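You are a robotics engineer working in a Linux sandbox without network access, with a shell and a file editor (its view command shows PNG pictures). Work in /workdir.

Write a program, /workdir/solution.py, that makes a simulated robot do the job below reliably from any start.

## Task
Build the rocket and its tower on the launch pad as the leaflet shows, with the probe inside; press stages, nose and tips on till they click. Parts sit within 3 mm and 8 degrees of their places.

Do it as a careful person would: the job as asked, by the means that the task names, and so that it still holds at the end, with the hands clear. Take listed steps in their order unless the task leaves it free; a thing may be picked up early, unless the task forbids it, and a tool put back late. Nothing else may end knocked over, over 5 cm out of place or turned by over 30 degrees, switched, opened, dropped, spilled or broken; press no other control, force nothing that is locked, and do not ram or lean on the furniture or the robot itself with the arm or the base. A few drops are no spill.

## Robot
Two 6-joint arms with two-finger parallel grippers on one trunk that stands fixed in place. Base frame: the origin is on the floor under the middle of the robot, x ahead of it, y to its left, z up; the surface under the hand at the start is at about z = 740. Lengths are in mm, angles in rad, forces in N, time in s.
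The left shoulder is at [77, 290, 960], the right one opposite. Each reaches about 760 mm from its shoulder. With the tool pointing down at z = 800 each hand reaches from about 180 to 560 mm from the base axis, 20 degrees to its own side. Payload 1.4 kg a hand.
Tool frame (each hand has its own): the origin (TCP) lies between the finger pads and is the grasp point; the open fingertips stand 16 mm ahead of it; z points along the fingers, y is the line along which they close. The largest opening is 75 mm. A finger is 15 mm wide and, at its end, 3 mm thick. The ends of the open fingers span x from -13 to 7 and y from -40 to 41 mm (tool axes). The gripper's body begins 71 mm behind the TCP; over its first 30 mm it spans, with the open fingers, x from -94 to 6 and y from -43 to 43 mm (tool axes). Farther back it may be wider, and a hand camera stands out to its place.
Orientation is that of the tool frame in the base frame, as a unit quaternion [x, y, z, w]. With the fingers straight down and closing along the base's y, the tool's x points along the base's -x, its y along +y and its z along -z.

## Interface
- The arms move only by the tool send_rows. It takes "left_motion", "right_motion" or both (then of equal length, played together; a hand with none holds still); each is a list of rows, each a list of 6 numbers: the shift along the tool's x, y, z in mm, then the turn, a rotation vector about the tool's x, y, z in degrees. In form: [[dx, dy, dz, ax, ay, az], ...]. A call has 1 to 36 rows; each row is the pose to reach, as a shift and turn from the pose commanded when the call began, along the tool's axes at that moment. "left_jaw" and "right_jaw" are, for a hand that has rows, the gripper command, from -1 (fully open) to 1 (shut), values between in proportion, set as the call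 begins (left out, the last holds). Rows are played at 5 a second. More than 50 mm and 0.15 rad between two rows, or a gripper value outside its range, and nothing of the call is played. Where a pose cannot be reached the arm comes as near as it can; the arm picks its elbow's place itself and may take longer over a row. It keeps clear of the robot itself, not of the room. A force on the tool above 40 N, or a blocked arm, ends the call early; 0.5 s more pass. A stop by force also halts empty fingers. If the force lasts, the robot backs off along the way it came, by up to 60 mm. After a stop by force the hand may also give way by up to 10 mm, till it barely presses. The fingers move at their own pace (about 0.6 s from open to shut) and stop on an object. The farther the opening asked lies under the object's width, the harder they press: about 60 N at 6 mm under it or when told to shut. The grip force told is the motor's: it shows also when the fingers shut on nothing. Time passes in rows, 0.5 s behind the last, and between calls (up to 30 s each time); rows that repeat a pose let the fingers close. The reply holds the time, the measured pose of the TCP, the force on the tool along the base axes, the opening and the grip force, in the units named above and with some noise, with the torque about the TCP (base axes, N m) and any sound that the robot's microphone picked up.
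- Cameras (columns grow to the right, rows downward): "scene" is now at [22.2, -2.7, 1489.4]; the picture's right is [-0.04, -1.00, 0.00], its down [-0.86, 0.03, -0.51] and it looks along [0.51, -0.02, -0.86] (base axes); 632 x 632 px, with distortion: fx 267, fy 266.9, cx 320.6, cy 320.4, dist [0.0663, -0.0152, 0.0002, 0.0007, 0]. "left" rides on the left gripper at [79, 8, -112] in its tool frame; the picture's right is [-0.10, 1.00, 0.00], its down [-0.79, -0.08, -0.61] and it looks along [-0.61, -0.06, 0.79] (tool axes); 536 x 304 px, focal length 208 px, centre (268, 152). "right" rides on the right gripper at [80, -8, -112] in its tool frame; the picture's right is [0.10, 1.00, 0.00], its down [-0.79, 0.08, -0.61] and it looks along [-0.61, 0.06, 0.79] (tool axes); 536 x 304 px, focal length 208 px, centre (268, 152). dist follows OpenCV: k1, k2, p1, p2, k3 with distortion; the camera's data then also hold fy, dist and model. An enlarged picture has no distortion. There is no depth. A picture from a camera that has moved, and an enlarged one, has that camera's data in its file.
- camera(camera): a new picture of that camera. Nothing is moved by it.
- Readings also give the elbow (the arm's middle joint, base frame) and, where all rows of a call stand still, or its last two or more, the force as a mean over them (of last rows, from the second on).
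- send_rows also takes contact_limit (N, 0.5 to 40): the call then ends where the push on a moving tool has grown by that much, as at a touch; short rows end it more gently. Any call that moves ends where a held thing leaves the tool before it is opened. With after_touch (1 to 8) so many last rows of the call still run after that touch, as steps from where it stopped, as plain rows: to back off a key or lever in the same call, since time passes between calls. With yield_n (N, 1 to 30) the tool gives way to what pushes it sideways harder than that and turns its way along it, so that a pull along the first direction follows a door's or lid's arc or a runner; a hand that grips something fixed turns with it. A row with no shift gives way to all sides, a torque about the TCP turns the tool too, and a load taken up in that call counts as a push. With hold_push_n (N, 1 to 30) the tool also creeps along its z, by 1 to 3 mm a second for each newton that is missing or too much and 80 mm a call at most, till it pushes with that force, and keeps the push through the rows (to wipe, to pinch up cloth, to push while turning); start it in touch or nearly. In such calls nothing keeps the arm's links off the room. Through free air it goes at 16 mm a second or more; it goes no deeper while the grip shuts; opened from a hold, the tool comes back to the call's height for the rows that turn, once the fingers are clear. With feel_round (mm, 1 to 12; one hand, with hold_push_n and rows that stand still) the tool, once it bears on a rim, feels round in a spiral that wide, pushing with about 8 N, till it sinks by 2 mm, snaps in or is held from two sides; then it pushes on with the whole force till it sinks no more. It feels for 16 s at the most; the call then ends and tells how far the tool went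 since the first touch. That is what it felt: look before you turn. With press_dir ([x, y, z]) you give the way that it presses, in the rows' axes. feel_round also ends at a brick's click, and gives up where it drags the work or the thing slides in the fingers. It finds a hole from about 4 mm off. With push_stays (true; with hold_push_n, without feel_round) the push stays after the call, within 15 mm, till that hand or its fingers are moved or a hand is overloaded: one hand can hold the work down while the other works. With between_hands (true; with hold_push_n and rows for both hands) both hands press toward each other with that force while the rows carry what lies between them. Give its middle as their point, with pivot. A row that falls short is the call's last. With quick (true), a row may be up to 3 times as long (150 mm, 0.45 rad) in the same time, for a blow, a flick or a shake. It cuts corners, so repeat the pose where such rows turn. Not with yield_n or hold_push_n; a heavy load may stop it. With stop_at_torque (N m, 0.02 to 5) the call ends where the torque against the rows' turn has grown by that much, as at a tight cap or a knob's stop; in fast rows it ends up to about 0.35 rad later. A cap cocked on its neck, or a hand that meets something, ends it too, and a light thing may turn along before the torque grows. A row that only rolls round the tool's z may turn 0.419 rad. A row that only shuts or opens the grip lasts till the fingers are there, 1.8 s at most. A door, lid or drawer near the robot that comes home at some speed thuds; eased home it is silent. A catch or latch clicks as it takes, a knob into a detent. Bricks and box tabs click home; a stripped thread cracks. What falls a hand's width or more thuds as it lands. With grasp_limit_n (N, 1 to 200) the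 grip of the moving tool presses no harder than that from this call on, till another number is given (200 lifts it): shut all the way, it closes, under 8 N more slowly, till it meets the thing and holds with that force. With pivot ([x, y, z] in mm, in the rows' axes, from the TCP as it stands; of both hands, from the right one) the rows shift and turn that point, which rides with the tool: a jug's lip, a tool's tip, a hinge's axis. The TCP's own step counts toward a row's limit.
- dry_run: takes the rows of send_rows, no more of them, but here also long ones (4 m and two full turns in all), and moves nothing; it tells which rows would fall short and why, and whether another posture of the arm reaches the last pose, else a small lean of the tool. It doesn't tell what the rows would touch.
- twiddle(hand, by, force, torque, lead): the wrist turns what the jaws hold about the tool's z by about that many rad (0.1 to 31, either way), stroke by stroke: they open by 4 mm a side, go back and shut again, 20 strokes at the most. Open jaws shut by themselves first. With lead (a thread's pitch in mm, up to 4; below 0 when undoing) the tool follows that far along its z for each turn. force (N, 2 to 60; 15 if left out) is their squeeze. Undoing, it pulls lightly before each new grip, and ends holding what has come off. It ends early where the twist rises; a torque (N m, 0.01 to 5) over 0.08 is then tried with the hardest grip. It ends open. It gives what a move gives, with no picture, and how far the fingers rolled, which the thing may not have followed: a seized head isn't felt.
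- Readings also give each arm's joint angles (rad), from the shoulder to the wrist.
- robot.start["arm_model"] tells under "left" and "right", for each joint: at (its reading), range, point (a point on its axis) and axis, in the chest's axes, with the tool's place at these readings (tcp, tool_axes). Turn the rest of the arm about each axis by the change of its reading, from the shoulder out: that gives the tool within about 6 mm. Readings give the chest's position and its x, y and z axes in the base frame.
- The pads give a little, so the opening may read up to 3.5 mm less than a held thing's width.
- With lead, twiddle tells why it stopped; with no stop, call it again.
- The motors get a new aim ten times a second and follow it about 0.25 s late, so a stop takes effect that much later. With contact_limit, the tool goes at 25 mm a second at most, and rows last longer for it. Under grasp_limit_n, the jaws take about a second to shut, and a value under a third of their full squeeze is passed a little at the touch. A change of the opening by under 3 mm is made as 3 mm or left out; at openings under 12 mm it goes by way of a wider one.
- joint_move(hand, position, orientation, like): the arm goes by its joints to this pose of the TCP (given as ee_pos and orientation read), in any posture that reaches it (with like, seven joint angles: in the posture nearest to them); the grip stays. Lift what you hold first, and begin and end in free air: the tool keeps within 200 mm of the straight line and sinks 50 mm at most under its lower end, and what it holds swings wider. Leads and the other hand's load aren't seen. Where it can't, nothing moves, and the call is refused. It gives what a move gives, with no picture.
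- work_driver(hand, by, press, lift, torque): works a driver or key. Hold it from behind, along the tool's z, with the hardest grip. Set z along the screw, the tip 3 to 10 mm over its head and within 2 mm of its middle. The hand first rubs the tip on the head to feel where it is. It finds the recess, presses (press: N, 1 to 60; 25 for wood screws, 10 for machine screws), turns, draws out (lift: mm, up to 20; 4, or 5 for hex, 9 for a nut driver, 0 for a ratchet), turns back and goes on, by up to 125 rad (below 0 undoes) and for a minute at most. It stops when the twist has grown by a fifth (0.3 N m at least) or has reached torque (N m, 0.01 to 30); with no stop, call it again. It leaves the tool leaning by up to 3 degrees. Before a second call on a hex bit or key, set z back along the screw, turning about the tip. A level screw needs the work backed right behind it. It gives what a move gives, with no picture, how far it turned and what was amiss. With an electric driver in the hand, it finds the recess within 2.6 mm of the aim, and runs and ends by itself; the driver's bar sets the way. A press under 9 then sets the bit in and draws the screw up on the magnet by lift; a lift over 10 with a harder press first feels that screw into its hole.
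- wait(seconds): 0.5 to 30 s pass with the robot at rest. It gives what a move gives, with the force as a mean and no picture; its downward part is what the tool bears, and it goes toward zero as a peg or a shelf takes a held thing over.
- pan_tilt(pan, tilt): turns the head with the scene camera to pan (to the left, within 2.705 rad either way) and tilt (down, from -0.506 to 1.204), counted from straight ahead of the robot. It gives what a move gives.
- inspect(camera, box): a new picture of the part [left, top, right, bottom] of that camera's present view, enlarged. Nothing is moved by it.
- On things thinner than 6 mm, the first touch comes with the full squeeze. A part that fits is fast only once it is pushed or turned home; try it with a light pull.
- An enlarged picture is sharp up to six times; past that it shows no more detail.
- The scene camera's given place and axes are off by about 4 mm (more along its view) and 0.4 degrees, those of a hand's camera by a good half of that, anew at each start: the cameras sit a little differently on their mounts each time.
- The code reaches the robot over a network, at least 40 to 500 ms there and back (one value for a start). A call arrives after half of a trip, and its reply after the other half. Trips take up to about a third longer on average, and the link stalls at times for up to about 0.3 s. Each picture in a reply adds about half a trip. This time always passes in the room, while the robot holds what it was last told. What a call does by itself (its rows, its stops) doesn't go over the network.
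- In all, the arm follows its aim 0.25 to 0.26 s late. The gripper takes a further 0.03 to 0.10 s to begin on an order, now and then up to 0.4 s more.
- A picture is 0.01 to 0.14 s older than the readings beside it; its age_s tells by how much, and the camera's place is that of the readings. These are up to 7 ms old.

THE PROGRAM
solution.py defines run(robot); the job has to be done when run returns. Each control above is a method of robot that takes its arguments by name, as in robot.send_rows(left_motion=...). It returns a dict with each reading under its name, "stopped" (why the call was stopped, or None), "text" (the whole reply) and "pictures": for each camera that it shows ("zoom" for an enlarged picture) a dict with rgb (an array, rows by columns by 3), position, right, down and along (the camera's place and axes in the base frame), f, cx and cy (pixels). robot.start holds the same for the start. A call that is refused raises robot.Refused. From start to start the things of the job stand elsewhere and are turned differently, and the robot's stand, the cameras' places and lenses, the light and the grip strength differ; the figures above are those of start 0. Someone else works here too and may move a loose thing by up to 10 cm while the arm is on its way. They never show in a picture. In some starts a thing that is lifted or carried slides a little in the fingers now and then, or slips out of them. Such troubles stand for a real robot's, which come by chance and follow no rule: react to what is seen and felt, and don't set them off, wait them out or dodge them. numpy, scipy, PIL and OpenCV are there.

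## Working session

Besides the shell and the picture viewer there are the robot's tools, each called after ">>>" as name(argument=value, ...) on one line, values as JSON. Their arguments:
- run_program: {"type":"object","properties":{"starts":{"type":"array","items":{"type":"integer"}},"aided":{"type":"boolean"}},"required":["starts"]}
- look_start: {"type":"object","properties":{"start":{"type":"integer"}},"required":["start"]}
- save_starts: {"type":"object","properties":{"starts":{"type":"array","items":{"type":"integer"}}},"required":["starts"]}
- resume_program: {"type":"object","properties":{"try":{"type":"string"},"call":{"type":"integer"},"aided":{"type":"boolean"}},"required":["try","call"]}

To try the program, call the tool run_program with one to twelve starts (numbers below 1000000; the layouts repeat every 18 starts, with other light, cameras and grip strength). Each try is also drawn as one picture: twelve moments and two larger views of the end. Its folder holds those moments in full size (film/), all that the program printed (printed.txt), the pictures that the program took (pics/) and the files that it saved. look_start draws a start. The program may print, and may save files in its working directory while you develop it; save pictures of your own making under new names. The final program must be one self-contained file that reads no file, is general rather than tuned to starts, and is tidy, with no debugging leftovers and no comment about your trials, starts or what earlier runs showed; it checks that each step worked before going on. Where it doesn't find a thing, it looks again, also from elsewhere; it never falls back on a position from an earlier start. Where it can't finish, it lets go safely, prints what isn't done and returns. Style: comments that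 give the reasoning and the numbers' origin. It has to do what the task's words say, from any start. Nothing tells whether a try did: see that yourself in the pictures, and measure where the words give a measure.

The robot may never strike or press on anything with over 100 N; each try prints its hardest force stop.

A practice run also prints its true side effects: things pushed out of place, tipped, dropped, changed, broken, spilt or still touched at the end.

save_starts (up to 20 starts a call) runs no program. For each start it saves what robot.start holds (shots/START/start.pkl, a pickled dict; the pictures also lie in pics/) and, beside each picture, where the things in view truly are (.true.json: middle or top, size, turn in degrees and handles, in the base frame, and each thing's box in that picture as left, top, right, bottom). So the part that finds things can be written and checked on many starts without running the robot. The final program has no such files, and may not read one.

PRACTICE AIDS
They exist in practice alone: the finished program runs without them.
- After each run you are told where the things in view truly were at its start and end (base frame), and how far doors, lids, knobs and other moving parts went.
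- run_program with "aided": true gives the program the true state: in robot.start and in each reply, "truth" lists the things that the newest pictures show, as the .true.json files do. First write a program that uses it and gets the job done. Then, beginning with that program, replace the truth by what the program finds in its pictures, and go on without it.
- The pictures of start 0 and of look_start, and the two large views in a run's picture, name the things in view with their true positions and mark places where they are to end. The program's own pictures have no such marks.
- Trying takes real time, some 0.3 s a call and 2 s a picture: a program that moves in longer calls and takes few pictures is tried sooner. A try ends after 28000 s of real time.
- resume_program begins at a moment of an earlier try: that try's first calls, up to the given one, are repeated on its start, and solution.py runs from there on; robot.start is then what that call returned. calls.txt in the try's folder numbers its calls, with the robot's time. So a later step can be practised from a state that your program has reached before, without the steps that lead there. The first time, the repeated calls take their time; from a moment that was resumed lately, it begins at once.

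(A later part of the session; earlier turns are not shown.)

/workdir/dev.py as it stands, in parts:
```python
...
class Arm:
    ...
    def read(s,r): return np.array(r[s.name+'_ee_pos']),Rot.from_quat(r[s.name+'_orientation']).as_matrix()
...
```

>>> run_program(starts=[154,155,156,157,158,159,160,161,162,163,164,165])

```text
start 154: the program ran to its end; ended at 1328 s after 742 calls; force stops 1, the hardest at 40 N; side effects: none; picture: runs/067_start154/film.png
truly, at the start (base frame, mm): rocket tail middle [424.0, 344.0, 774.0], turned 56.0 degrees; rocket fin middle [360.0, 144.0, 766.0], turned -23.0 degrees; rocket fin middle [346.0, 111.0, 766.0], turned -23.0 degrees; rocket fin middle [332.0, 78.0, 766.0], turned -23.0 degrees; rocket fin middle [317.0, 45.0, 766.0], turned -23.0 degrees; space probe middle [624.0, 170.0, 755.0], turned 123.0 degrees; side booster middle [496.0, -276.0, 777.0], turned -25.0 degrees; side booster middle [506.0, -76.0, 777.0], turned -118.0 degrees; side booster middle [577.0, -124.0, 777.0], turned 39.0 degrees; side booster middle [333.0, -120.0, 777.0], turned -86.0 degrees; launch tower middle [456.0, 200.0, 817.0], turned -109.0 degrees; tower arm middle [523.0, -187.0, 746.0], turned 175.0 degrees; lower tank middle [391.0, 257.0, 767.0], turned 150.0 degrees; tapered collar middle [377.0, 441.0, 755.0], turned -3.0 degrees; upper tank middle [576.0, 283.0, 759.0], turned -108.0 degrees; nose cone middle [530.0, 407.0, 758.0], turned -121.0 degrees
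truly, at the end (base frame, mm): rocket tail middle [511.0, 31.0, 787.0], turned 0.0 degrees; rocket fin middle [474.0, 30.0, 791.0], turned -180.0 degrees; rocket fin middle [547.0, 31.0, 791.0], turned 0.0 degrees; rocket fin middle [510.0, 67.0, 791.0], turned 90.0 degrees; rocket fin middle [510.0, -5.0, 791.0], turned -90.0 degrees; space probe middle [511.0, 31.0, 926.0], turned 146.0 degrees; side booster middle [477.0, -2.0, 790.0], turned 14.0 degrees; side booster middle [477.0, 65.0, 790.0], turned -108.0 degrees; side booster middle [544.0, 64.0, 790.0], turned 58.0 degrees; side booster middle [544.0, -2.0, 790.0], turned -67.0 degrees; launch tower middle [456.0, 200.0, 817.0], turned -109.0 degrees; tower arm middle [523.0, -187.0, 746.0], turned 175.0 degrees; lower tank middle [511.0, 31.0, 840.0], turned -157.0 degrees; tapered collar middle [511.0, 31.0, 874.0], turned 13.0 degrees; upper tank middle [511.0, 31.0, 899.0], turned -99.0 degrees; nose cone middle [676.0, -33.0, 758.0], turned 171.0 degrees
Setback: the lower tank has slid in the fingers
Setback: the nose has slipped out
Setback: the nose is not in the hand
Setback: no way is found to fit the nose
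Setback: the nose has been pushed aside
Setback: no way is found to fit the nose
Setback: the nose has been pushed aside
Setback: no way is found to fit the nose
Setback: the nose has been pushed aside
Setback: no way is found to fit the nose
Not done: nose, tower, tower arm

start 155: the program ran to its end; ended at 1718 s after 886 calls; force stops 0; side effects: none; picture: runs/067_start155/film.png
truly, at the start (base frame, mm): rocket tail middle [341.0, 137.0, 774.0], turned -121.0 degrees; rocket fin middle [361.0, -20.0, 766.0], turned 14.0 degrees; rocket fin middle [370.0, -55.0, 766.0], turned 14.0 degrees; rocket fin middle [379.0, -90.0, 766.0], turned 14.0 degrees; rocket fin middle [388.0, -125.0, 766.0], turned 14.0 degrees; space probe middle [626.0, 148.0, 755.0], turned 153.0 degrees; side booster middle [471.0, -394.0, 777.0], turned -119.0 degrees; side booster middle [359.0, -316.0, 777.0], turned -101.0 degrees; side booster middle [679.0, 21.0, 777.0], turned 73.0 degrees; side booster middle [550.0, -323.0, 777.0], turned 125.0 degrees; launch tower middle [656.0, 204.0, 817.0], turned -111.0 degrees; tower arm middle [632.0, -181.0, 746.0], turned -66.0 degrees; lower tank middle [521.0, 370.0, 767.0], turned 17.0 degrees; tapered collar middle [464.0, 137.0, 755.0], turned -81.0 degrees; upper tank middle [462.0, 282.0, 759.0], turned -66.0 degrees; nose cone middle [651.0, 301.0, 758.0], turned -35.0 degrees
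truly, at the end (base frame, mm): rocket tail middle [561.0, -19.0, 787.0], turned 180.0 degrees; rocket fin middle [560.0, 17.0, 791.0], turned 90.0 degrees; rocket fin middle [524.0, -20.0, 791.0], turned 180.0 degrees; rocket fin middle [561.0, -56.0, 791.0], turned -90.0 degrees; side booster middle [594.0, -52.0, 790.0], turned -141.0 degrees; side booster middle [527.0, 14.0, 790.0], turned -42.0 degrees; side booster middle [528.0, -52.0, 790.0], turned 122.0 degrees; side booster middle [594.0, 14.0, 790.0], turned -174.0 degrees; launch tower middle [561.0, 71.0, 830.0], turned -91.0 degrees; tower arm middle [561.0, 43.0, 898.0], turned -91.0 degrees; lower tank middle [561.0, -19.0, 840.0], turned -33.0 degrees; tapered collar middle [561.0, -19.0, 874.0], turned -99.0 degrees; upper tank middle [561.0, -19.0, 899.0], turned -44.0 degrees; nose cone middle [561.0, -19.0, 939.0], turned 82.0 degrees; booster tip middle [594.0, 14.0, 833.0], turned 156.0 degrees; booster tip middle [528.0, -52.0, 833.0], turned -157.0 degrees
The rocket and its tower are built.

start 156: the program ran to its end; ended at 1464 s after 768 calls; force stops 0; side effects: none; picture: runs/067_start156/film.png
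truly, at the start (base frame, mm): rocket tail middle [637.0, 117.0, 774.0], turned 80.0 degrees; rocket fin middle [348.0, 7.0, 766.0], turned 6.0 degrees; rocket fin middle [352.0, -29.0, 766.0], turned 6.0 degrees; rocket fin middle [355.0, -65.0, 766.0], turned 6.0 degrees; rocket fin middle [359.0, -100.0, 766.0], turned 6.0 degrees; space probe middle [409.0, 367.0, 755.0], turned 20.0 degrees; side booster middle [346.0, -160.0, 777.0], turned 129.0 degrees; side booster middle [503.0, -166.0, 777.0], turned -40.0 degrees; side booster middle [531.0, -348.0, 777.0], turned -43.0 degrees; side booster middle [589.0, -137.0, 777.0], turned 147.0 degrees; launch tower middle [524.0, 153.0, 817.0], turned -126.0 degrees; tower arm middle [521.0, -466.0, 746.0], turned -176.0 degrees; lower tank middle [354.0, 122.0, 767.0], turned 65.0 degrees; tapered collar middle [402.0, 232.0, 755.0], turned 18.0 degrees; upper tank middle [339.0, 370.0, 759.0], turned -114.0 degrees; nose cone middle [560.0, 381.0, 758.0], turned -117.0 degrees
truly, at the end (base frame, mm): rocket tail middle [510.0, -19.0, 787.0], turned 90.0 degrees; rocket fin middle [510.0, 17.0, 791.0], turned 90.0 degrees; rocket fin middle [510.0, -56.0, 791.0], turned -90.0 degrees; rocket fin middle [474.0, -19.0, 791.0], turned 180.0 degrees; side booster middle [544.0, -52.0, 790.0], turned 147.0 degrees; side booster middle [477.0, 14.0, 790.0], turned -81.0 degrees; side booster middle [544.0, 14.0, 790.0], turned 8.0 degrees; side booster middle [477.0, -52.0, 790.0], turned 163.0 degrees; launch tower middle [510.0, 71.0, 830.0], turned -91.0 degrees; tower arm middle [510.0, 44.0, 898.0], turned -91.0 degrees; lower tank middle [510.0, -19.0, 840.0], turned 15.0 degrees; tapered collar middle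 [510.0, -19.0, 874.0], turned -53.0 degrees; upper tank middle [510.0, -19.0, 899.0], turned -94.0 degrees; nose cone middle [510.0, -19.0, 939.0], turned -153.0 degrees; booster tip middle [477.0, 14.0, 833.0], turned -132.0 degrees; booster tip middle [544.0, -52.0, 833.0], turned 69.0 degrees
Setback: the tower arm is not where it was
The rocket and its tower are built.

start 157: the program ran to its end; ended at 1751 s after 988 calls; force stops 0; side effects: none; picture: runs/067_start157/film.png
truly, at the start (base frame, mm): rocket tail middle [570.0, 344.0, 774.0], turned -101.0 degrees; rocket fin middle [436.0, 158.0, 766.0], turned -1.0 degrees; rocket fin middle [435.0, 122.0, 766.0], turned -1.0 degrees; rocket fin middle [434.0, 86.0, 766.0], turned -1.0 degrees; rocket fin middle [433.0, 50.0, 766.0], turned -1.0 degrees; space probe middle [384.0, 263.0, 755.0], turned -5.0 degrees; side booster middle [506.0, 210.0, 777.0], turned -43.0 degrees; side booster middle [402.0, -1.0, 777.0], turned -103.0 degrees; side booster middle [579.0, -209.0, 777.0], turned 98.0 degrees; side booster middle [690.0, -45.0, 777.0], turned -73.0 degrees; launch tower middle [687.0, 201.0, 817.0], turned -68.0 degrees; tower arm middle [612.0, -86.0, 746.0], turned 174.0 degrees; lower tank middle [415.0, 467.0, 767.0], turned 87.0 degrees; tapered collar middle [332.0, 366.0, 755.0], turned -138.0 degrees; upper tank middle [489.0, 288.0, 759.0], turned -42.0 degrees; nose cone middle [690.0, 340.0, 758.0], turned 83.0 degrees
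truly, at the end (base frame, mm): rocket tail middle [560.0, 31.0, 787.0], turned -180.0 degrees; rocket fin middle [560.0, -6.0, 791.0], turned -90.0 degrees; rocket fin middle [560.0, 67.0, 791.0], turned 90.0 degrees; rocket fin middle [524.0, 30.0, 791.0], turned -180.0 degrees; side booster middle [594.0, -2.0, 790.0], turned -84.0 degrees; side booster middle [594.0, 64.0, 790.0], turned -28.0 degrees; side booster middle [527.0, 64.0, 790.0], turned 77.0 degrees; side booster middle [527.0, -2.0, 790.0], turned -71.0 degrees; launch tower middle [560.0, 121.0, 830.0], turned -90.0 degrees; tower arm middle [560.0, 93.0, 898.0], turned -90.0 degrees; lower tank middle [560.0, 31.0, 840.0], turned 23.0 degrees; tapered collar middle [560.0, 31.0, 874.0], turned 99.0 degrees; upper tank middle [560.0, 31.0, 899.0], turned -64.0 degrees; nose cone middle [560.0, 31.0, 939.0], turned -57.0 degrees; booster tip middle [527.0, -2.0, 833.0], turned -48.0 degrees; booster tip middle [594.0, -2.0, 833.0], turned 105.0 degrees
Setback: the fin does not go in
Setback: the tower arm has slid in the fingers
The rocket and its tower are built.

start 158: the program ran to its end; ended at 1707 s after 792 calls; force stops 0; side effects: none; picture: runs/067_start158/film.png
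truly, at the start (base frame, mm): rocket tail middle [386.0, 240.0, 774.0], turned 155.0 degrees; rocket fin middle [347.0, 121.0, 766.0], turned -5.0 degrees; rocket fin middle [344.0, 85.0, 766.0], turned -5.0 degrees; rocket fin middle [341.0, 49.0, 766.0], turned -5.0 degrees; rocket fin middle [338.0, 13.0, 766.0], turned -5.0 degrees; space probe middle [303.0, 319.0, 755.0], turned -147.0 degrees; side booster middle [362.0, -260.0, 777.0], turned -122.0 degrees; side booster middle [658.0, -42.0, 777.0], turned -34.0 degrees; side booster middle [653.0, -248.0, 777.0], turned 180.0 degrees; side booster middle [350.0, -63.0, 777.0], turned 170.0 degrees; launch tower middle [463.0, 241.0, 817.0], turned -78.0 degrees; tower arm middle [643.0, -120.0, 746.0], turned 8.0 degrees; lower tank middle [338.0, 476.0, 767.0], turned -2.0 degrees; tapered collar middle [575.0, 326.0, 755.0], turned 167.0 degrees; upper tank middle [676.0, 74.0, 759.0], turned -180.0 degrees; nose cone middle [430.0, 470.0, 758.0], turned 42.0 degrees
truly, at the end (base frame, mm): rocket tail middle [510.0, 31.0, 787.0], turned 90.0 degrees; rocket fin middle [511.0, 67.0, 791.0], turned 90.0 degrees; rocket fin middle [547.0, 31.0, 791.0], turned 0.0 degrees; rocket fin middle [510.0, -5.0, 791.0], turned -90.0 degrees; rocket fin middle [474.0, 31.0, 791.0], turned 180.0 degrees; side booster middle [544.0, -2.0, 790.0], turned -101.0 degrees; side booster middle [477.0, -2.0, 790.0], turned -15.0 degrees; side booster middle [477.0, 65.0, 790.0], turned 149.0 degrees; side booster middle [543.0, 64.0, 790.0], turned -107.0 degrees; launch tower middle [510.0, 121.0, 830.0], turned -90.0 degrees; tower arm middle [510.0, 94.0, 898.0], turned -90.0 degrees; lower tank middle [510.0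, 31.0, 840.0], turned 42.0 degrees; tapered collar middle [510.0, 31.0, 874.0], turned 173.0 degrees; upper tank middle [510.0, 31.0, 899.0], turned -150.0 degrees; nose cone middle [510.0, 31.0, 939.0], turned -158.0 degrees; booster tip middle [543.0, 64.0, 833.0], turned 107.0 degrees
Setback: the tip is not where it was
The rocket and its tower are built.

start 159: the program ran to its end; ended at 1486 s after 808 calls; force stops 1, the hardest at 40 N; side effects: none; picture: runs/067_start159/film.png
truly, at the start (base frame, mm): rocket tail middle [390.0, 144.0, 774.0], turned -4.0 degrees; rocket fin middle [441.0, -7.0, 766.0], turned -2.0 degrees; rocket fin middle [440.0, -43.0, 766.0], turned -2.0 degrees; rocket fin middle [439.0, -79.0, 766.0], turned -2.0 degrees; rocket fin middle [438.0, -115.0, 766.0], turned -2.0 degrees; space probe middle [416.0, 59.0, 755.0], turned 138.0 degrees; side booster middle [621.0, -240.0, 777.0], turned -101.0 degrees; side booster middle [333.0, -45.0, 777.0], turned 148.0 degrees; side booster middle [583.0, -133.0, 777.0], turned -39.0 degrees; side booster middle [555.0, -246.0, 777.0], turned -108.0 degrees; launch tower middle [522.0, 131.0, 817.0], turned -105.0 degrees; tower arm middle [383.0, -267.0, 746.0], turned -89.0 degrees; lower tank middle [486.0, 377.0, 767.0], turned 113.0 degrees; tapered collar middle [651.0, 310.0, 755.0], turned 143.0 degrees; upper tank middle [720.0, 227.0, 759.0], turned 65.0 degrees; nose cone middle [421.0, 239.0, 758.0], turned -170.0 degrees
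truly, at the end (base frame, mm): rocket tail middle [560.0, -19.0, 787.0], turned 1.0 degrees; rocket fin middle [559.0, 17.0, 791.0], turned 91.0 degrees; rocket fin middle [524.0, -20.0, 791.0], turned -179.0 degrees; rocket fin middle [560.0, -56.0, 791.0], turned -89.0 degrees; side booster middle [527.0, -52.0, 790.0], turned -57.0 degrees; side booster middle [594.0, -52.0, 790.0], turned 169.0 degrees; side booster middle [593.0, 14.0, 790.0], turned -19.0 degrees; side booster middle [527.0, 14.0, 790.0], turned -130.0 degrees; launch tower middle [560.0, 71.0, 830.0], turned -90.0 degrees; tower arm middle [560.0, 43.0, 898.0], turned -90.0 degrees; lower tank middle [560.0, -19.0, 840.0], turned 95.0 degrees; tapered collar middle [560.0, -19.0, 874.0], turned 136.0 degrees; upper tank middle [560.0, -19.0, 899.0], turned 89.0 degrees; nose cone middle [560.0, -19.0, 939.0], turned 165.0 degrees; booster tip middle [527.0, -52.0, 833.0], turned 107.0 degrees; booster tip middle [593.0, 14.0, 833.0], turned 52.0 degrees
Setback: the right arm was stopped on its way
The rocket and its tower are built.

start 160: the program ran to its end; ended at 1416 s after 754 calls; force stops 0; side effects: none; picture: runs/067_start160/film.png
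truly, at the start (base frame, mm): rocket tail middle [423.0, 320.0, 774.0], turned 115.0 degrees; rocket fin middle [322.0, 28.0, 766.0], turned -14.0 degrees; rocket fin middle [313.0, -7.0, 766.0], turned -14.0 degrees; rocket fin middle [304.0, -42.0, 766.0], turned -14.0 degrees; rocket fin middle [296.0, -77.0, 766.0], turned -14.0 degrees; space probe middle [306.0, 111.0, 755.0], turned 129.0 degrees; side booster middle [569.0, -371.0, 777.0], turned 16.0 degrees; side booster middle [287.0, -263.0, 777.0], turned 7.0 degrees; side booster middle [613.0, -298.0, 777.0], turned -109.0 degrees; side booster middle [356.0, -304.0, 777.0], turned 163.0 degrees; launch tower middle [521.0, 151.0, 817.0], turned -72.0 degrees; tower arm middle [465.0, -301.0, 746.0], turned 63.0 degrees; lower tank middle [576.0, 260.0, 767.0], turned 26.0 degrees; tapered collar middle [606.0, 63.0, 755.0], turned 109.0 degrees; upper tank middle [433.0, 112.0, 759.0], turned -3.0 degrees; nose cone middle [395.0, 237.0, 758.0], turned 82.0 degrees
truly, at the end (base frame, mm): rocket tail middle [460.0, -69.0, 787.0], turned 0.0 degrees; rocket fin middle [496.0, -69.0, 791.0], turned 0.0 degrees; rocket fin middle [460.0, -33.0, 791.0], turned 90.0 degrees; rocket fin middle [460.0, -105.0, 791.0], turned -90.0 degrees; rocket fin middle [424.0, -69.0, 791.0], turned -180.0 degrees; side booster middle [494.0, -36.0, 790.0], turned 64.0 degrees; side booster middle [427.0, -102.0, 790.0], turned -33.0 degrees; side booster middle [427.0, -35.0, 790.0], turned -140.0 degrees; side booster middle [494.0, -102.0, 790.0], turned -169.0 degrees; launch tower middle [460.0, 21.0, 830.0], turned -180.0 degrees; tower arm middle [460.0, -6.0, 898.0], turned -90.0 degrees; lower tank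 middle [460.0, -69.0, 840.0], turned -57.0 degrees; tapered collar middle [460.0, -69.0, 874.0], turned 34.0 degrees; upper tank middle [460.0, -69.0, 899.0], turned -49.0 degrees; nose cone middle [460.0, -69.0, 939.0], turned 172.0 degrees; booster tip middle [427.0, -35.0, 833.0], turned -83.0 degrees
The rocket and its tower are built.

start 161: the program ran to its end; ended at 1533 s after 797 calls; force stops 0; side effects: none; picture: runs/067_start161/film.png
truly, at the start (base frame, mm): rocket tail middle [491.0, 234.0, 774.0], turned -70.0 degrees; rocket fin middle [417.0, 113.0, 766.0], turned 2.0 degrees; rocket fin middle [419.0, 77.0, 766.0], turned 2.0 degrees; rocket fin middle [420.0, 41.0, 766.0], turned 2.0 degrees; rocket fin middle [421.0, 5.0, 766.0], turned 2.0 degrees; space probe middle [609.0, 323.0, 755.0], turned -19.0 degrees; side booster middle [361.0, 233.0, 777.0], turned -9.0 degrees; side booster middle [646.0, -273.0, 777.0], turned -26.0 degrees; side booster middle [379.0, -79.0, 777.0], turned -31.0 degrees; side booster middle [732.0, -44.0, 777.0], turned 90.0 degrees; launch tower middle [580.0, 207.0, 817.0], turned -114.0 degrees; tower arm middle [551.0, -124.0, 746.0], turned 155.0 degrees; lower tank middle [482.0, 458.0, 767.0], turned 15.0 degrees; tapered collar middle [351.0, 435.0, 755.0], turned -102.0 degrees; upper tank middle [399.0, 323.0, 759.0], turned -117.0 degrees; nose cone middle [687.0, 202.0, 758.0], turned 16.0 degrees
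truly, at the end (base frame, mm): rocket tail middle [561.0, 31.0, 787.0], turned -89.0 degrees; rocket fin middle [560.0, 67.0, 791.0], turned 91.0 degrees; rocket fin middle [561.0, -5.0, 791.0], turned -89.0 degrees; rocket fin middle [525.0, 30.0, 791.0], turned -179.0 degrees; side booster middle [527.0, 64.0, 790.0], turned -127.0 degrees; side booster middle [594.0, 64.0, 790.0], turned 13.0 degrees; side booster middle [594.0, -2.0, 790.0], turned -21.0 degrees; side booster middle [527.0, -2.0, 790.0], turned 100.0 degrees; launch tower middle [560.0, 121.0, 830.0], turned -90.0 degrees; tower arm middle [560.0, 93.0, 898.0], turned -90.0 degrees; lower tank middle [561.0, 31.0, 840.0], turned -3.0 degrees; tapered collar middle [561.0, 31.0, 874.0], turned -67.0 degrees; upper tank middle [561.0, 31.0, 899.0], turned 139.0 degrees; nose cone middle [561.0, 31.0, 939.0], turned -64.0 degrees; booster tip middle [594.0, -2.0, 833.0], turned -48.0 degrees; booster tip middle [594.0, 64.0, 833.0], turned -88.0 degrees
Setback: the tail is not where it was
The rocket and its tower are built.

start 162: the program ran to its end; ended at 1680 s after 803 calls; force stops 0; side effects: none; picture: runs/067_start162/film.png
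truly, at the start (base frame, mm): rocket tail middle [321.0, 264.0, 774.0], turned -50.0 degrees; rocket fin middle [381.0, 17.0, 766.0], turned -15.0 degrees; rocket fin middle [372.0, -18.0, 766.0], turned -15.0 degrees; rocket fin middle [363.0, -53.0, 766.0], turned -15.0 degrees; rocket fin middle [354.0, -88.0, 766.0], turned -15.0 degrees; space probe middle [571.0, 192.0, 755.0], turned 36.0 degrees; side booster middle [638.0, -51.0, 777.0], turned 109.0 degrees; side booster middle [394.0, -323.0, 777.0], turned -126.0 degrees; side booster middle [360.0, -242.0, 777.0], turned 161.0 degrees; side booster middle [346.0, -148.0, 777.0], turned -145.0 degrees; launch tower middle [558.0, 149.0, 817.0], turned -85.0 degrees; tower arm middle [683.0, 4.0, 746.0], turned 11.0 degrees; lower tank middle [483.0, 416.0, 767.0], turned 57.0 degrees; tapered collar middle [440.0, 100.0, 755.0], turned -103.0 degrees; upper tank middle [342.0, 87.0, 759.0], turned -152.0 degrees; nose cone middle [682.0, 130.0, 758.0], turned -60.0 degrees
truly, at the end (base frame, mm): rocket tail middle [510.0, -69.0, 787.0], turned 0.0 degrees; rocket fin middle [474.0, -69.0, 791.0], turned -180.0 degrees; rocket fin middle [546.0, -69.0, 791.0], turned 0.0 degrees; rocket fin middle [510.0, -33.0, 791.0], turned 90.0 degrees; rocket fin middle [510.0, -105.0, 791.0], turned -90.0 degrees; side booster middle [544.0, -36.0, 790.0], turned 128.0 degrees; side booster middle [544.0, -102.0, 790.0], turned 131.0 degrees; side booster middle [477.0, -102.0, 790.0], turned 117.0 degrees; side booster middle [477.0, -35.0, 790.0], turned -125.0 degrees; launch tower middle [510.0, 21.0, 830.0], turned -90.0 degrees; tower arm middle [510.0, -6.0, 898.0], turned -90.0 degrees; lower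 tank middle [510.0, -69.0, 840.0], turned -33.0 degrees; tapered collar middle [510.0, -69.0, 874.0], turned -157.0 degrees; upper tank middle [510.0, -69.0, 899.0], turned 174.0 degrees; nose cone middle [510.0, -69.0, 939.0], turned -137.0 degrees; booster tip middle [477.0, -35.0, 833.0], turned 159.0 degrees
The rocket and its tower are built.

start 163: the program ran to its end; ended at 1536 s after 782 calls; force stops 0; side effects: none; picture: runs/067_start163/film.png
truly, at the start (base frame, mm): rocket tail middle [572.0, 213.0, 774.0], turned 104.0 degrees; rocket fin middle [257.0, -30.0, 766.0], turned 3.0 degrees; rocket fin middle [259.0, -66.0, 766.0], turned 3.0 degrees; rocket fin middle [261.0, -102.0, 766.0], turned 3.0 degrees; rocket fin middle [262.0, -138.0, 766.0], turned 3.0 degrees; space probe middle [321.0, 286.0, 755.0], turned 7.0 degrees; side booster middle [591.0, 21.0, 777.0], turned 64.0 degrees; side booster middle [365.0, -322.0, 777.0], turned -29.0 degrees; side booster middle [465.0, -183.0, 777.0], turned 54.0 degrees; side booster middle [349.0, -235.0, 777.0], turned 104.0 degrees; launch tower middle [389.0, 141.0, 817.0], turned -123.0 degrees; tower arm middle [500.0, -271.0, 746.0], turned -80.0 degrees; lower tank middle [323.0, 206.0, 767.0], turned -141.0 degrees; tapered collar middle [483.0, 237.0, 755.0], turned 127.0 degrees; upper tank middle [367.0, 403.0, 759.0], turned -17.0 degrees; nose cone middle [579.0, -71.0, 758.0], turned -125.0 degrees
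truly, at the end (base frame, mm): rocket tail middle [460.0, -69.0, 787.0], turned 90.0 degrees; rocket fin middle [424.0, -69.0, 791.0], turned 180.0 degrees; rocket fin middle [460.0, -106.0, 791.0], turned -90.0 degrees; rocket fin middle [461.0, -33.0, 791.0], turned 90.0 degrees; rocket fin middle [497.0, -70.0, 791.0], turned 0.0 degrees; side booster middle [427.0, -35.0, 790.0], turned 55.0 degrees; side booster middle [494.0, -102.0, 790.0], turned -140.0 degrees; side booster middle [494.0, -36.0, 790.0], turned 79.0 degrees; side booster middle [427.0, -102.0, 790.0], turned 63.0 degrees; launch tower middle [461.0, 21.0, 830.0], turned -180.0 degrees; tower arm middle [461.0, -7.0, 898.0], turned -90.0 degrees; lower tank middle [460.0, -69.0, 840.0], turned -144.0 degrees; tapered collar middle [460.0, -69.0, 874.0], turned 41.0 degrees; upper tank middle [460.0, -69.0, 899.0], turned -28.0 degrees; nose cone middle [460.0, -69.0, 939.0], turned -103.0 degrees; booster tip middle [494.0, -36.0, 833.0], turned -112.0 degrees
Setback: the lower tank is not where it was
The rocket and its tower are built.

start 164: the program ran to its end; ended at 1724 s after 804 calls; force stops 0; side effects: none; picture: runs/067_start164/film.png
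truly, at the start (base frame, mm): rocket tail middle [414.0, 274.0, 774.0], turned -117.0 degrees; rocket fin middle [388.0, 50.0, 766.0], turned 5.0 degrees; rocket fin middle [391.0, 14.0, 766.0], turned 5.0 degrees; rocket fin middle [395.0, -22.0, 766.0], turned 5.0 degrees; rocket fin middle [398.0, -58.0, 766.0], turned 5.0 degrees; space probe middle [571.0, 379.0, 755.0], turned -130.0 degrees; side booster middle [442.0, 187.0, 777.0], turned -172.0 degrees; side booster middle [478.0, -358.0, 777.0], turned -128.0 degrees; side booster middle [629.0, -155.0, 777.0], turned 139.0 degrees; side booster middle [439.0, -185.0, 777.0], turned 38.0 degrees; launch tower middle [604.0, 164.0, 817.0], turned -110.0 degrees; tower arm middle [514.0, -181.0, 746.0], turned -143.0 degrees; lower tank middle [579.0, 248.0, 767.0], turned 119.0 degrees; tapered collar middle [372.0, 355.0, 755.0], turned 100.0 degrees; upper tank middle [373.0, 174.0, 759.0], turned 162.0 degrees; nose cone middle [629.0, 362.0, 758.0], turned -114.0 degrees
truly, at the end (base frame, mm): rocket tail middle [560.0, -19.0, 787.0], turned -91.0 degrees; rocket fin middle [561.0, 17.0, 791.0], turned 89.0 degrees; rocket fin middle [524.0, -19.0, 791.0], turned 179.0 degrees; rocket fin middle [560.0, -55.0, 791.0], turned -91.0 degrees; side booster middle [527.0, 15.0, 790.0], turned 169.0 degrees; side booster middle [594.0, 14.0, 790.0], turned -78.0 degrees; side booster middle [527.0, -52.0, 790.0], turned 158.0 degrees; side booster middle [594.0, -52.0, 790.0], turned 46.0 degrees; launch tower middle [560.0, 71.0, 830.0], turned -91.0 degrees; tower arm middle [560.0, 44.0, 898.0], turned -91.0 degrees; lower tank middle [560.0, -19.0, 840.0], turned 160.0 degrees; tapered collar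 middle [560.0, -19.0, 874.0], turned 113.0 degrees; upper tank middle [560.0, -19.0, 899.0], turned 167.0 degrees; nose cone middle [560.0, -19.0, 939.0], turned 82.0 degrees; booster tip middle [594.0, 14.0, 833.0], turned 115.0 degrees; booster tip middle [594.0, -52.0, 833.0], turned -109.0 degrees
The rocket and its tower are built.

start 165: the program ran to its end; ended at 1515 s after 813 calls; force stops 0; side effects: none; picture: runs/067_start165/film.png
truly, at the start (base frame, mm): rocket tail middle [393.0, 367.0, 774.0], turned 170.0 degrees; rocket fin middle [359.0, -21.0, 766.0], turned 9.0 degrees; rocket fin middle [365.0, -56.0, 766.0], turned 9.0 degrees; rocket fin middle [370.0, -92.0, 766.0], turned 9.0 degrees; rocket fin middle [376.0, -128.0, 766.0], turned 9.0 degrees; space probe middle [414.0, 128.0, 755.0], turned 142.0 degrees; side booster middle [428.0, -266.0, 777.0], turned 51.0 degrees; side booster middle [621.0, -9.0, 777.0], turned -119.0 degrees; side booster middle [357.0, -265.0, 777.0], turned 15.0 degrees; side booster middle [394.0, -332.0, 777.0], turned 106.0 degrees; launch tower middle [606.0, 119.0, 817.0], turned -114.0 degrees; tower arm middle [543.0, -222.0, 746.0], turned -34.0 degrees; lower tank middle [576.0, 392.0, 767.0], turned -126.0 degrees; tapered collar middle [320.0, 121.0, 755.0], turned -90.0 degrees; upper tank middle [627.0, 179.0, 759.0], turned 27.0 degrees; nose cone middle [507.0, 156.0, 758.0], turned -142.0 degrees
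truly, at the end (base frame, mm): rocket tail middle [510.0, -69.0, 787.0], turned 180.0 degrees; rocket fin middle [547.0, -70.0, 791.0], turned 0.0 degrees; rocket fin middle [510.0, -33.0, 791.0], turned 90.0 degrees; rocket fin middle [474.0, -69.0, 791.0], turned 180.0 degrees; rocket fin middle [510.0, -106.0, 791.0], turned -90.0 degrees; side booster middle [544.0, -35.0, 790.0], turned 153.0 degrees; side booster middle [477.0, -102.0, 790.0], turned -79.0 degrees; side booster middle [477.0, -35.0, 790.0], turned 3.0 degrees; side booster middle [543.0, -102.0, 790.0], turned 2.0 degrees; launch tower middle [510.0, 21.0, 830.0], turned -89.0 degrees; tower arm middle [510.0, -7.0, 898.0], turned -89.0 degrees; lower tank middle [510.0, -69.0, 840.0], turned -137.0 degrees; tapered collar middle [510.0, -69.0, 874.0], turned -122.0 degrees; upper tank middle [510.0, -69.0, 899.0], turned 87.0 degrees; nose cone middle [510.0, -69.0, 939.0], turned -153.0 degrees; booster tip middle [477.0, -102.0, 833.0], turned 172.0 degrees
Setback: the booster has slipped out
Setback: the booster is not in the hand
Setback: the tip is not where it was
The rocket and its tower are built.
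```

```bash
cd /workdir && cmp solution.py bak/final_s.py && cat tmp/ends.py tmp/racks.py tmp/hid.py tmp/seq.py; python3 tmp/ends.py 067
```

```text
import sys,glob,cv2,numpy as np,os,re
pre=sys.argv[1];ims=[]
for d in sorted(glob.glob(f'runs/{pre}_start*')):
    fs=sorted(glob.glob(d+'/pics/*_zoom.png'),key=lambda f:int(os.path.basename(f).split('_')[0]))
    im=cv2.imread(fs[-1]);h,w=im.shape[:2];im=im[h//12:-h//12,w//8:-w//8]
    im=cv2.resize(im,(400,444),interpolation=cv2.INTER_AREA);cv2.putText(im,d.split('start')[1],(4,20),0,.7,(0,255,255),2);ims.append(im)
while len(ims)%4: ims.append(0*ims[0])
cv2.imwrite('tmp/m.png',np.vstack([np.hstack(ims[k:k+4]) for k in range(0,len(ims),4)]))
import sys,glob,cv2,numpy as np,json,os
ims=[]
for pre in sys.argv[1:]:
  for d in sorted(glob.glob(f'runs/{pre}_start*')):
    n=int(d.split('start')[1]);t=json.load(open(f'shots/{n%18}/pics/000_scene.true.json'))['things']
    c=np.mean([x['centre'] for x in t if x['name']=='rocket fin'],0);c[2]=746
    j=json.load(open(sorted(glob.glob(d+'/pics/*_scene.json'))[1]));R=np.array([j['right'],j['down'],j['along']])
    p=np.array(j['position']);im=cv2.imread(sorted(glob.glob(d+'/film/*.png'))[-1])
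    def px(P):
        v=R@(np.array(P)-p);u=v[:2]/v[2];u*=1+.066*(u@u)
        return (np.array([j['cx'],j['cy']])+j['f']*u)*400/632+[120,0]
    u=px(c).round().astype(int);crop=cv2.resize(im[u[1]-22:u[1]+22,u[0]-33:u[0]+33],None,fx=3,fy=3,interpolation=cv2.INTER_CUBIC)
    ring=np.array([(px(c+50*np.array([np.cos(a),np.sin(a),0]))-u+[33,22])*3 for a in np.arange(0,6.3,.2)]).astype(int)
    cv2.polylines(crop,[ring],True,(0,255,0));cv2.drawMarker(crop,(99,66),(0,0,255),0,8);cv2.putText(crop,str(n),(2,14),0,.5,(0,255,255));ims.append(crop)
while len(ims)%6: ims.append(0*ims[0])
cv2.imwrite('tmp/m.png',np.vstack([np.hstack(ims[k:k+6]) for k in range(0,len(ims),6)]))
import sys,glob,cv2,numpy as np,os,json
pads={136:(510,31),137:(560,-19),138:(510,-19),139:(561,31),140:(510,31),141:(561,-19),142:(460,-69),143:(560,31),144:(510,-69),145:(460,-69),146:(560,-19),147:(510,-69)}
what=sys.argv[1];ims=[]
for n,(x,y) in pads.items():
    d=f'runs/062_start{n}';best=None
    fs=sorted(glob.glob(d+'/pics/*_zoom.json'),key=lambda f:int(os.path.basename(f).split('_')[0]))
    for f in fs:
        j=json.load(open(f));p=np.array(j['position']);R=np.array([j['right'],j['down'],j['along']])
        if p[2]>1300: continue
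        v=R@(np.array([x,y,930.] if what=='probe' else [x+38,y,791.])-p)
        if v[2]<=0 or np.linalg.norm(v)>260: continue
        im=cv2.imread(f[:-4]+'png');h,w=im.shape[:2]
        u=np.array([j['cx'],j['cy']])+j['f']*v[:2]/v[2]
        if np.linalg.norm(u-[w/2,h/2])/j['f']>.14: continue
        hsv=cv2.cvtColor(im[h//4:-h//4,w//3:-w//3],cv2.COLOR_BGR2HSV).astype(int)
        if what=='probe':
            gold=((hsv[...,0]>17)&(hsv[...,0]<30)&(hsv[...,1]>140)&(hsv[...,2]>50)).mean()
            blue=((hsv[...,0]>100)&(hsv[...,0]<125)&(hsv[...,1]>120)).mean()
            if gold>.04 and gold<.6 and blue>.08 and j['f']>700 and abs(j['along'][2])>.3: best=f
        else:
            red=(((hsv[...,0]<6)|(hsv[...,0]>172))&(hsv[...,1]>120)).mean()
            k=int(os.path.basename(f).split('_')[0])
            if red>.05 and (best is None or k-last<6): best,last=f,k
    im=cv2.resize(cv2.imread(best[:-4]+'png'),(400,227),interpolation=cv2.INTER_AREA) if best else np.zeros((227,400,3),'u1')
    cv2.putText(im,f'{n} {os.path.basename(best or "-").split("_")[0]}',(4,20),0,.6,(0,255,255),2);ims.append(im)
cv2.imwrite(f'tmp/{what}.png',np.vstack([np.hstack(ims[k:k+4]) for k in range(0,len(ims),4)]))
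import sys,glob,cv2,numpy as np,os
# seq.py cols run:from:count[:stride] ...
cols=int(sys.argv[1]);ims=[]
for a in sys.argv[2:]:
    run,k,n,*st=a.split(':');st=int(st[0]) if st else 1
    fs=sorted(glob.glob(f'runs/{run}/pics/*.png'),key=lambda f:int(os.path.basename(f).split('_')[0]))
    fs=[f for f in fs if int(os.path.basename(f).split('_')[0])>=int(k)][::st][:int(n)]
    for f in fs:
        im=cv2.resize(cv2.imread(f),(320,182),interpolation=cv2.INTER_AREA)
        cv2.putText(im,run.split('start')[1]+' '+os.path.basename(f)[:-4],(4,16),0,.5,(0,255,255),1);ims.append(im)
while len(ims)%cols: ims.append(0*ims[0])
cv2.imwrite('tmp/m.png',np.vstack([np.hstack(ims[k:k+cols]) for k in range(0,len(ims),cols)]))
```

View /workdir/tmp/m.png

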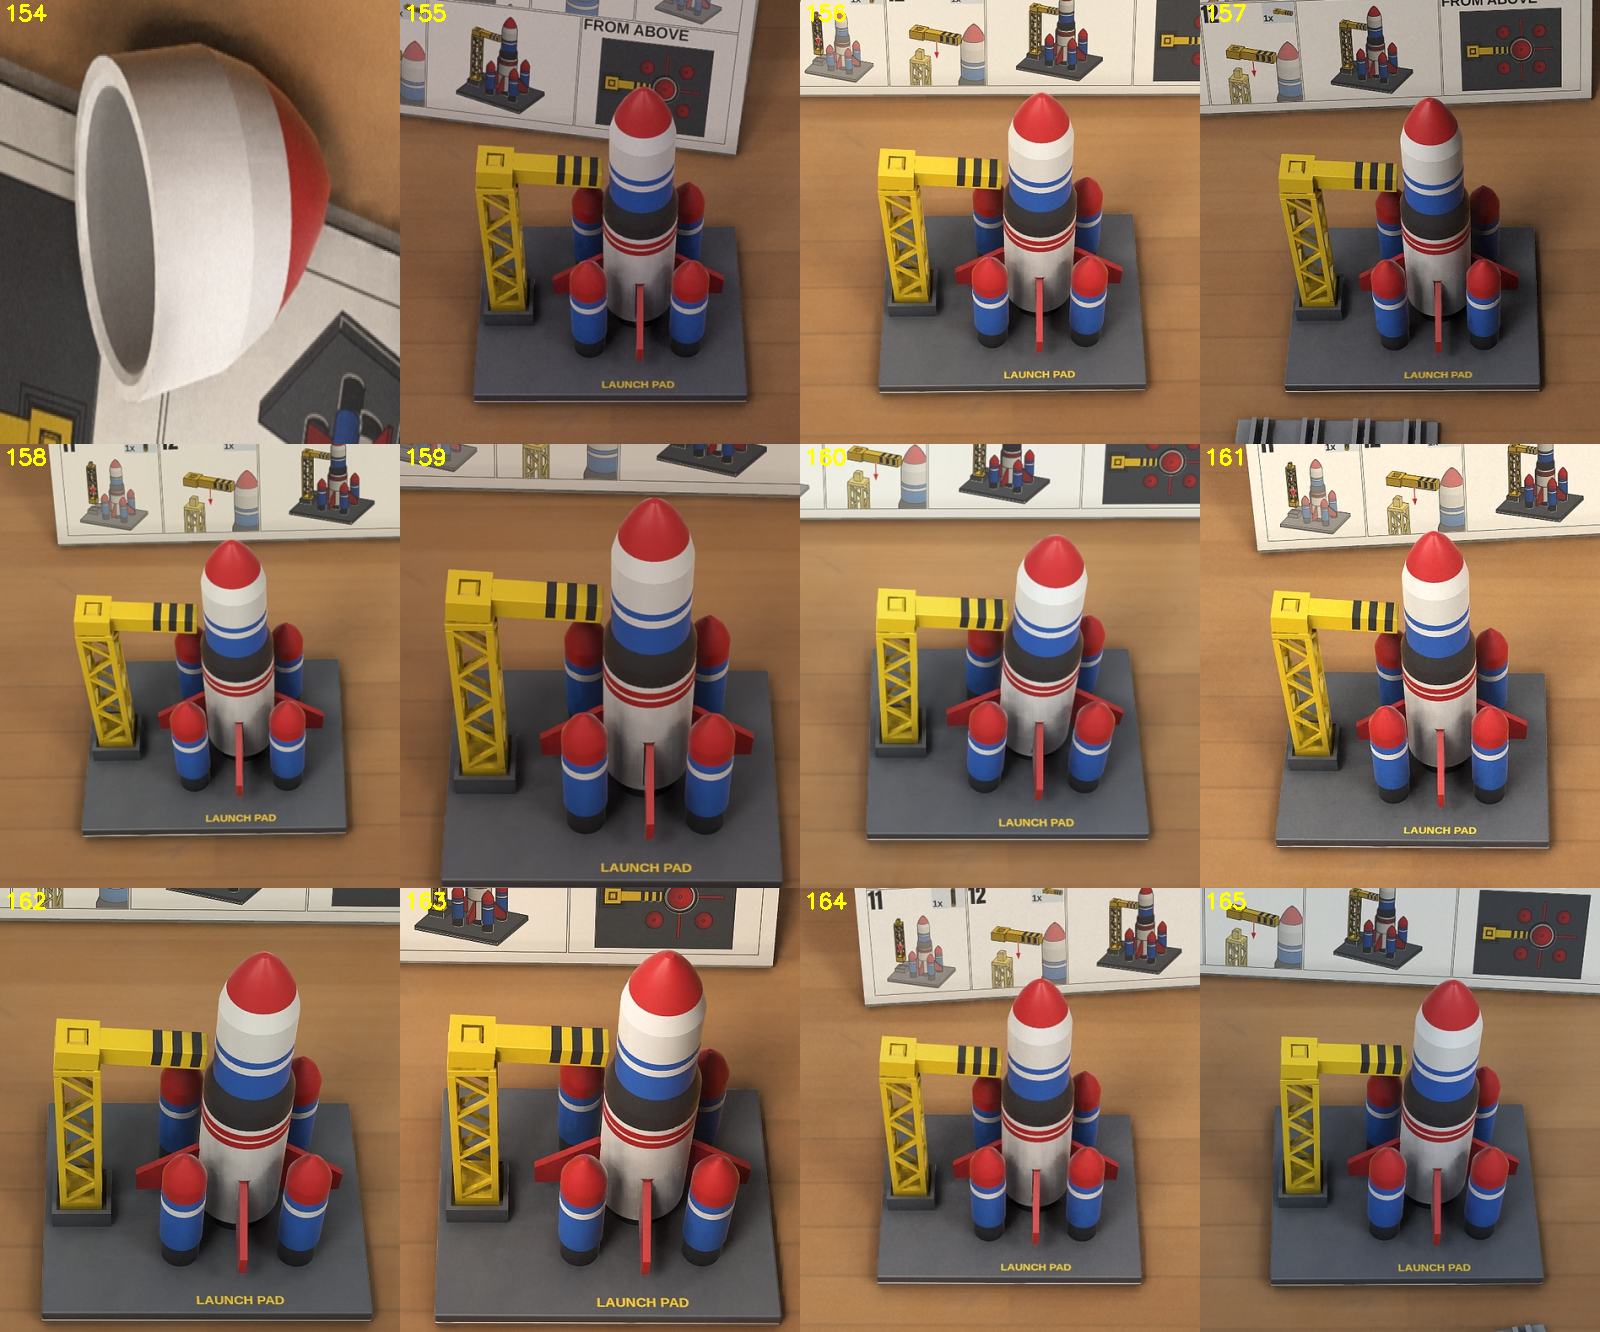

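```bash
cd /workdir && python3 tmp/racks.py 067; cp tmp/m.png tmp/racks.png
python3 - <<'E'
s=open('tmp/hid.py').read()
import re
s=re.sub(r"pads=\{.*\}","pads={154:(511,31),155:(561,-19),156:(510,-19),157:(560,31),158:(510,31),159:(560,-19),160:(460,-69),161:(561,31),162:(510,-69),163:(460,-69),164:(560,-19),165:(510,-69)}",s).replace('062','067')
s=s.replace("gold>.04 and gold<.6 and blue>.08 and j['f']>700 and abs(j['along'][2])>.3","gold>.02 and gold<.6 and blue>.02 and j['f']>600 and abs(j['along'][2])>.3")
open('tmp/hid.py','w').write(s)
E
python3 tmp/hid.py probe; python3 tmp/hid.py fin
python3 -c "
import cv2,numpy as np
a,b,c=[cv2.imread('tmp/%s.png'%n) for n in('racks','probe','fin')]
a=cv2.resize(a,(1600,a.shape[0]*1600//a.shape[1]))
im=np.vstack([a,b,c]);cv2.imwrite('tmp/m.png',cv2.resize(im,None,fx=.8,fy=.8,interpolation=cv2.INTER_AREA))"
ls runs/067_start154/pics | sort -n | tail -4; tail -130 runs/067_start154/calls.txt | awk '{printf "%s:%s:%s ",$1,$2,substr($4,1,4)}'
```

```text
793_right.json
793_right.png
794_zoom.json
794_zoom.png
613:1074.8:send 614:1074.9:came 615:1075.4:insp 616:1077.2:send 617:1077.3:insp 618:1079.0:send 619:1079.1:insp 620:1080.6:send 621:1080.7:insp 622:1082.3:send 623:1084.3:send 624:1085.7:send 625:1085.8:insp 626:1088.6:send 627:1091.0:send 628:1091.1:insp 629:1092.9:send 630:1093.9:send 631:1095.7:send 632:1095.8:insp 633:1102.9:send 634:1103.7:join 635:1103.7:came 636:1105.7:send 637:1105.8:insp 638:1107.1:send 639:1108.6:send 640:1110.2:send 641:1110.2:insp 642:1113.9:send 643:1114.7:join 644:1115.7:send 645:1118.1:send 646:1118.2:came 647:1129.7:send 648:1130.9:send 649:1131.0:insp 650:1131.1:insp 651:1131.2:insp 652:1131.4:insp 653:1131.6:insp 654:1131.7:insp 655:1131.8:insp 656:1131.9:insp 657:1132.1:insp 658:1132.2:insp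 659:1147.7:send 660:1151.2:send 661:1151.3:came 662:1151.7:insp 663:1154.4:send 664:1154.5:came 665:1163.3:send 666:1163.4:came 667:1165.4:send 668:1165.5:came 669:1167.2:send 670:1172.8:send 671:1174.8:send 672:1177.2:send 673:1177.3:came 674:1187.2:send 675:1187.2:insp 676:1187.3:insp 677:1187.5:insp 678:1187.6:insp 679:1187.7:insp 680:1187.9:insp 681:1188.0:insp 682:1188.1:insp 683:1188.2:insp 684:1188.4:insp 685:1203.8:send 686:1205.2:send 687:1205.3:came 688:1205.7:insp 689:1208.5:send 690:1208.6:came 691:1216.3:send 692:1216.4:came 693:1218.4:send 694:1218.5:came 695:1220.3:send 696:1225.7:send 697:1227.7:send 698:1230.1:send 699:1230.2:came 700:1240.3:send 701:1241.1:join 702:1241.2:insp 703:1241.3:insp 704:1241.5:insp 705:1241.6:insp 706:1241.7:insp 707:1241.8:insp 708:1242.0:insp 709:1242.1:insp 710:1242.2:insp 711:1242.3:insp 712:1259.8:send 713:1261.7:send 714:1261.8:came 715:1262.2:insp 716:1265.0:send 717:1265.1:came 718:1273.8:send 719:1273.9:came 720:1276.0:send 721:1276.0:came 722:1277.9:send 723:1282.3:send 724:1284.3:send 725:1286.7:send 726:1286.8:came 727:1297.7:send 728:1297.8:insp 729:1297.9:insp 730:1298.0:insp 731:1298.1:insp 732:1298.3:insp 733:1298.4:insp 734:1298.5:insp 735:1298.7:insp 736:1298.8:insp 737:1298.9:insp 738:1316.5:send 739:1319.9:send 740:1320.0:came 741:1320.4:insp 742:1328.2:send 
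```

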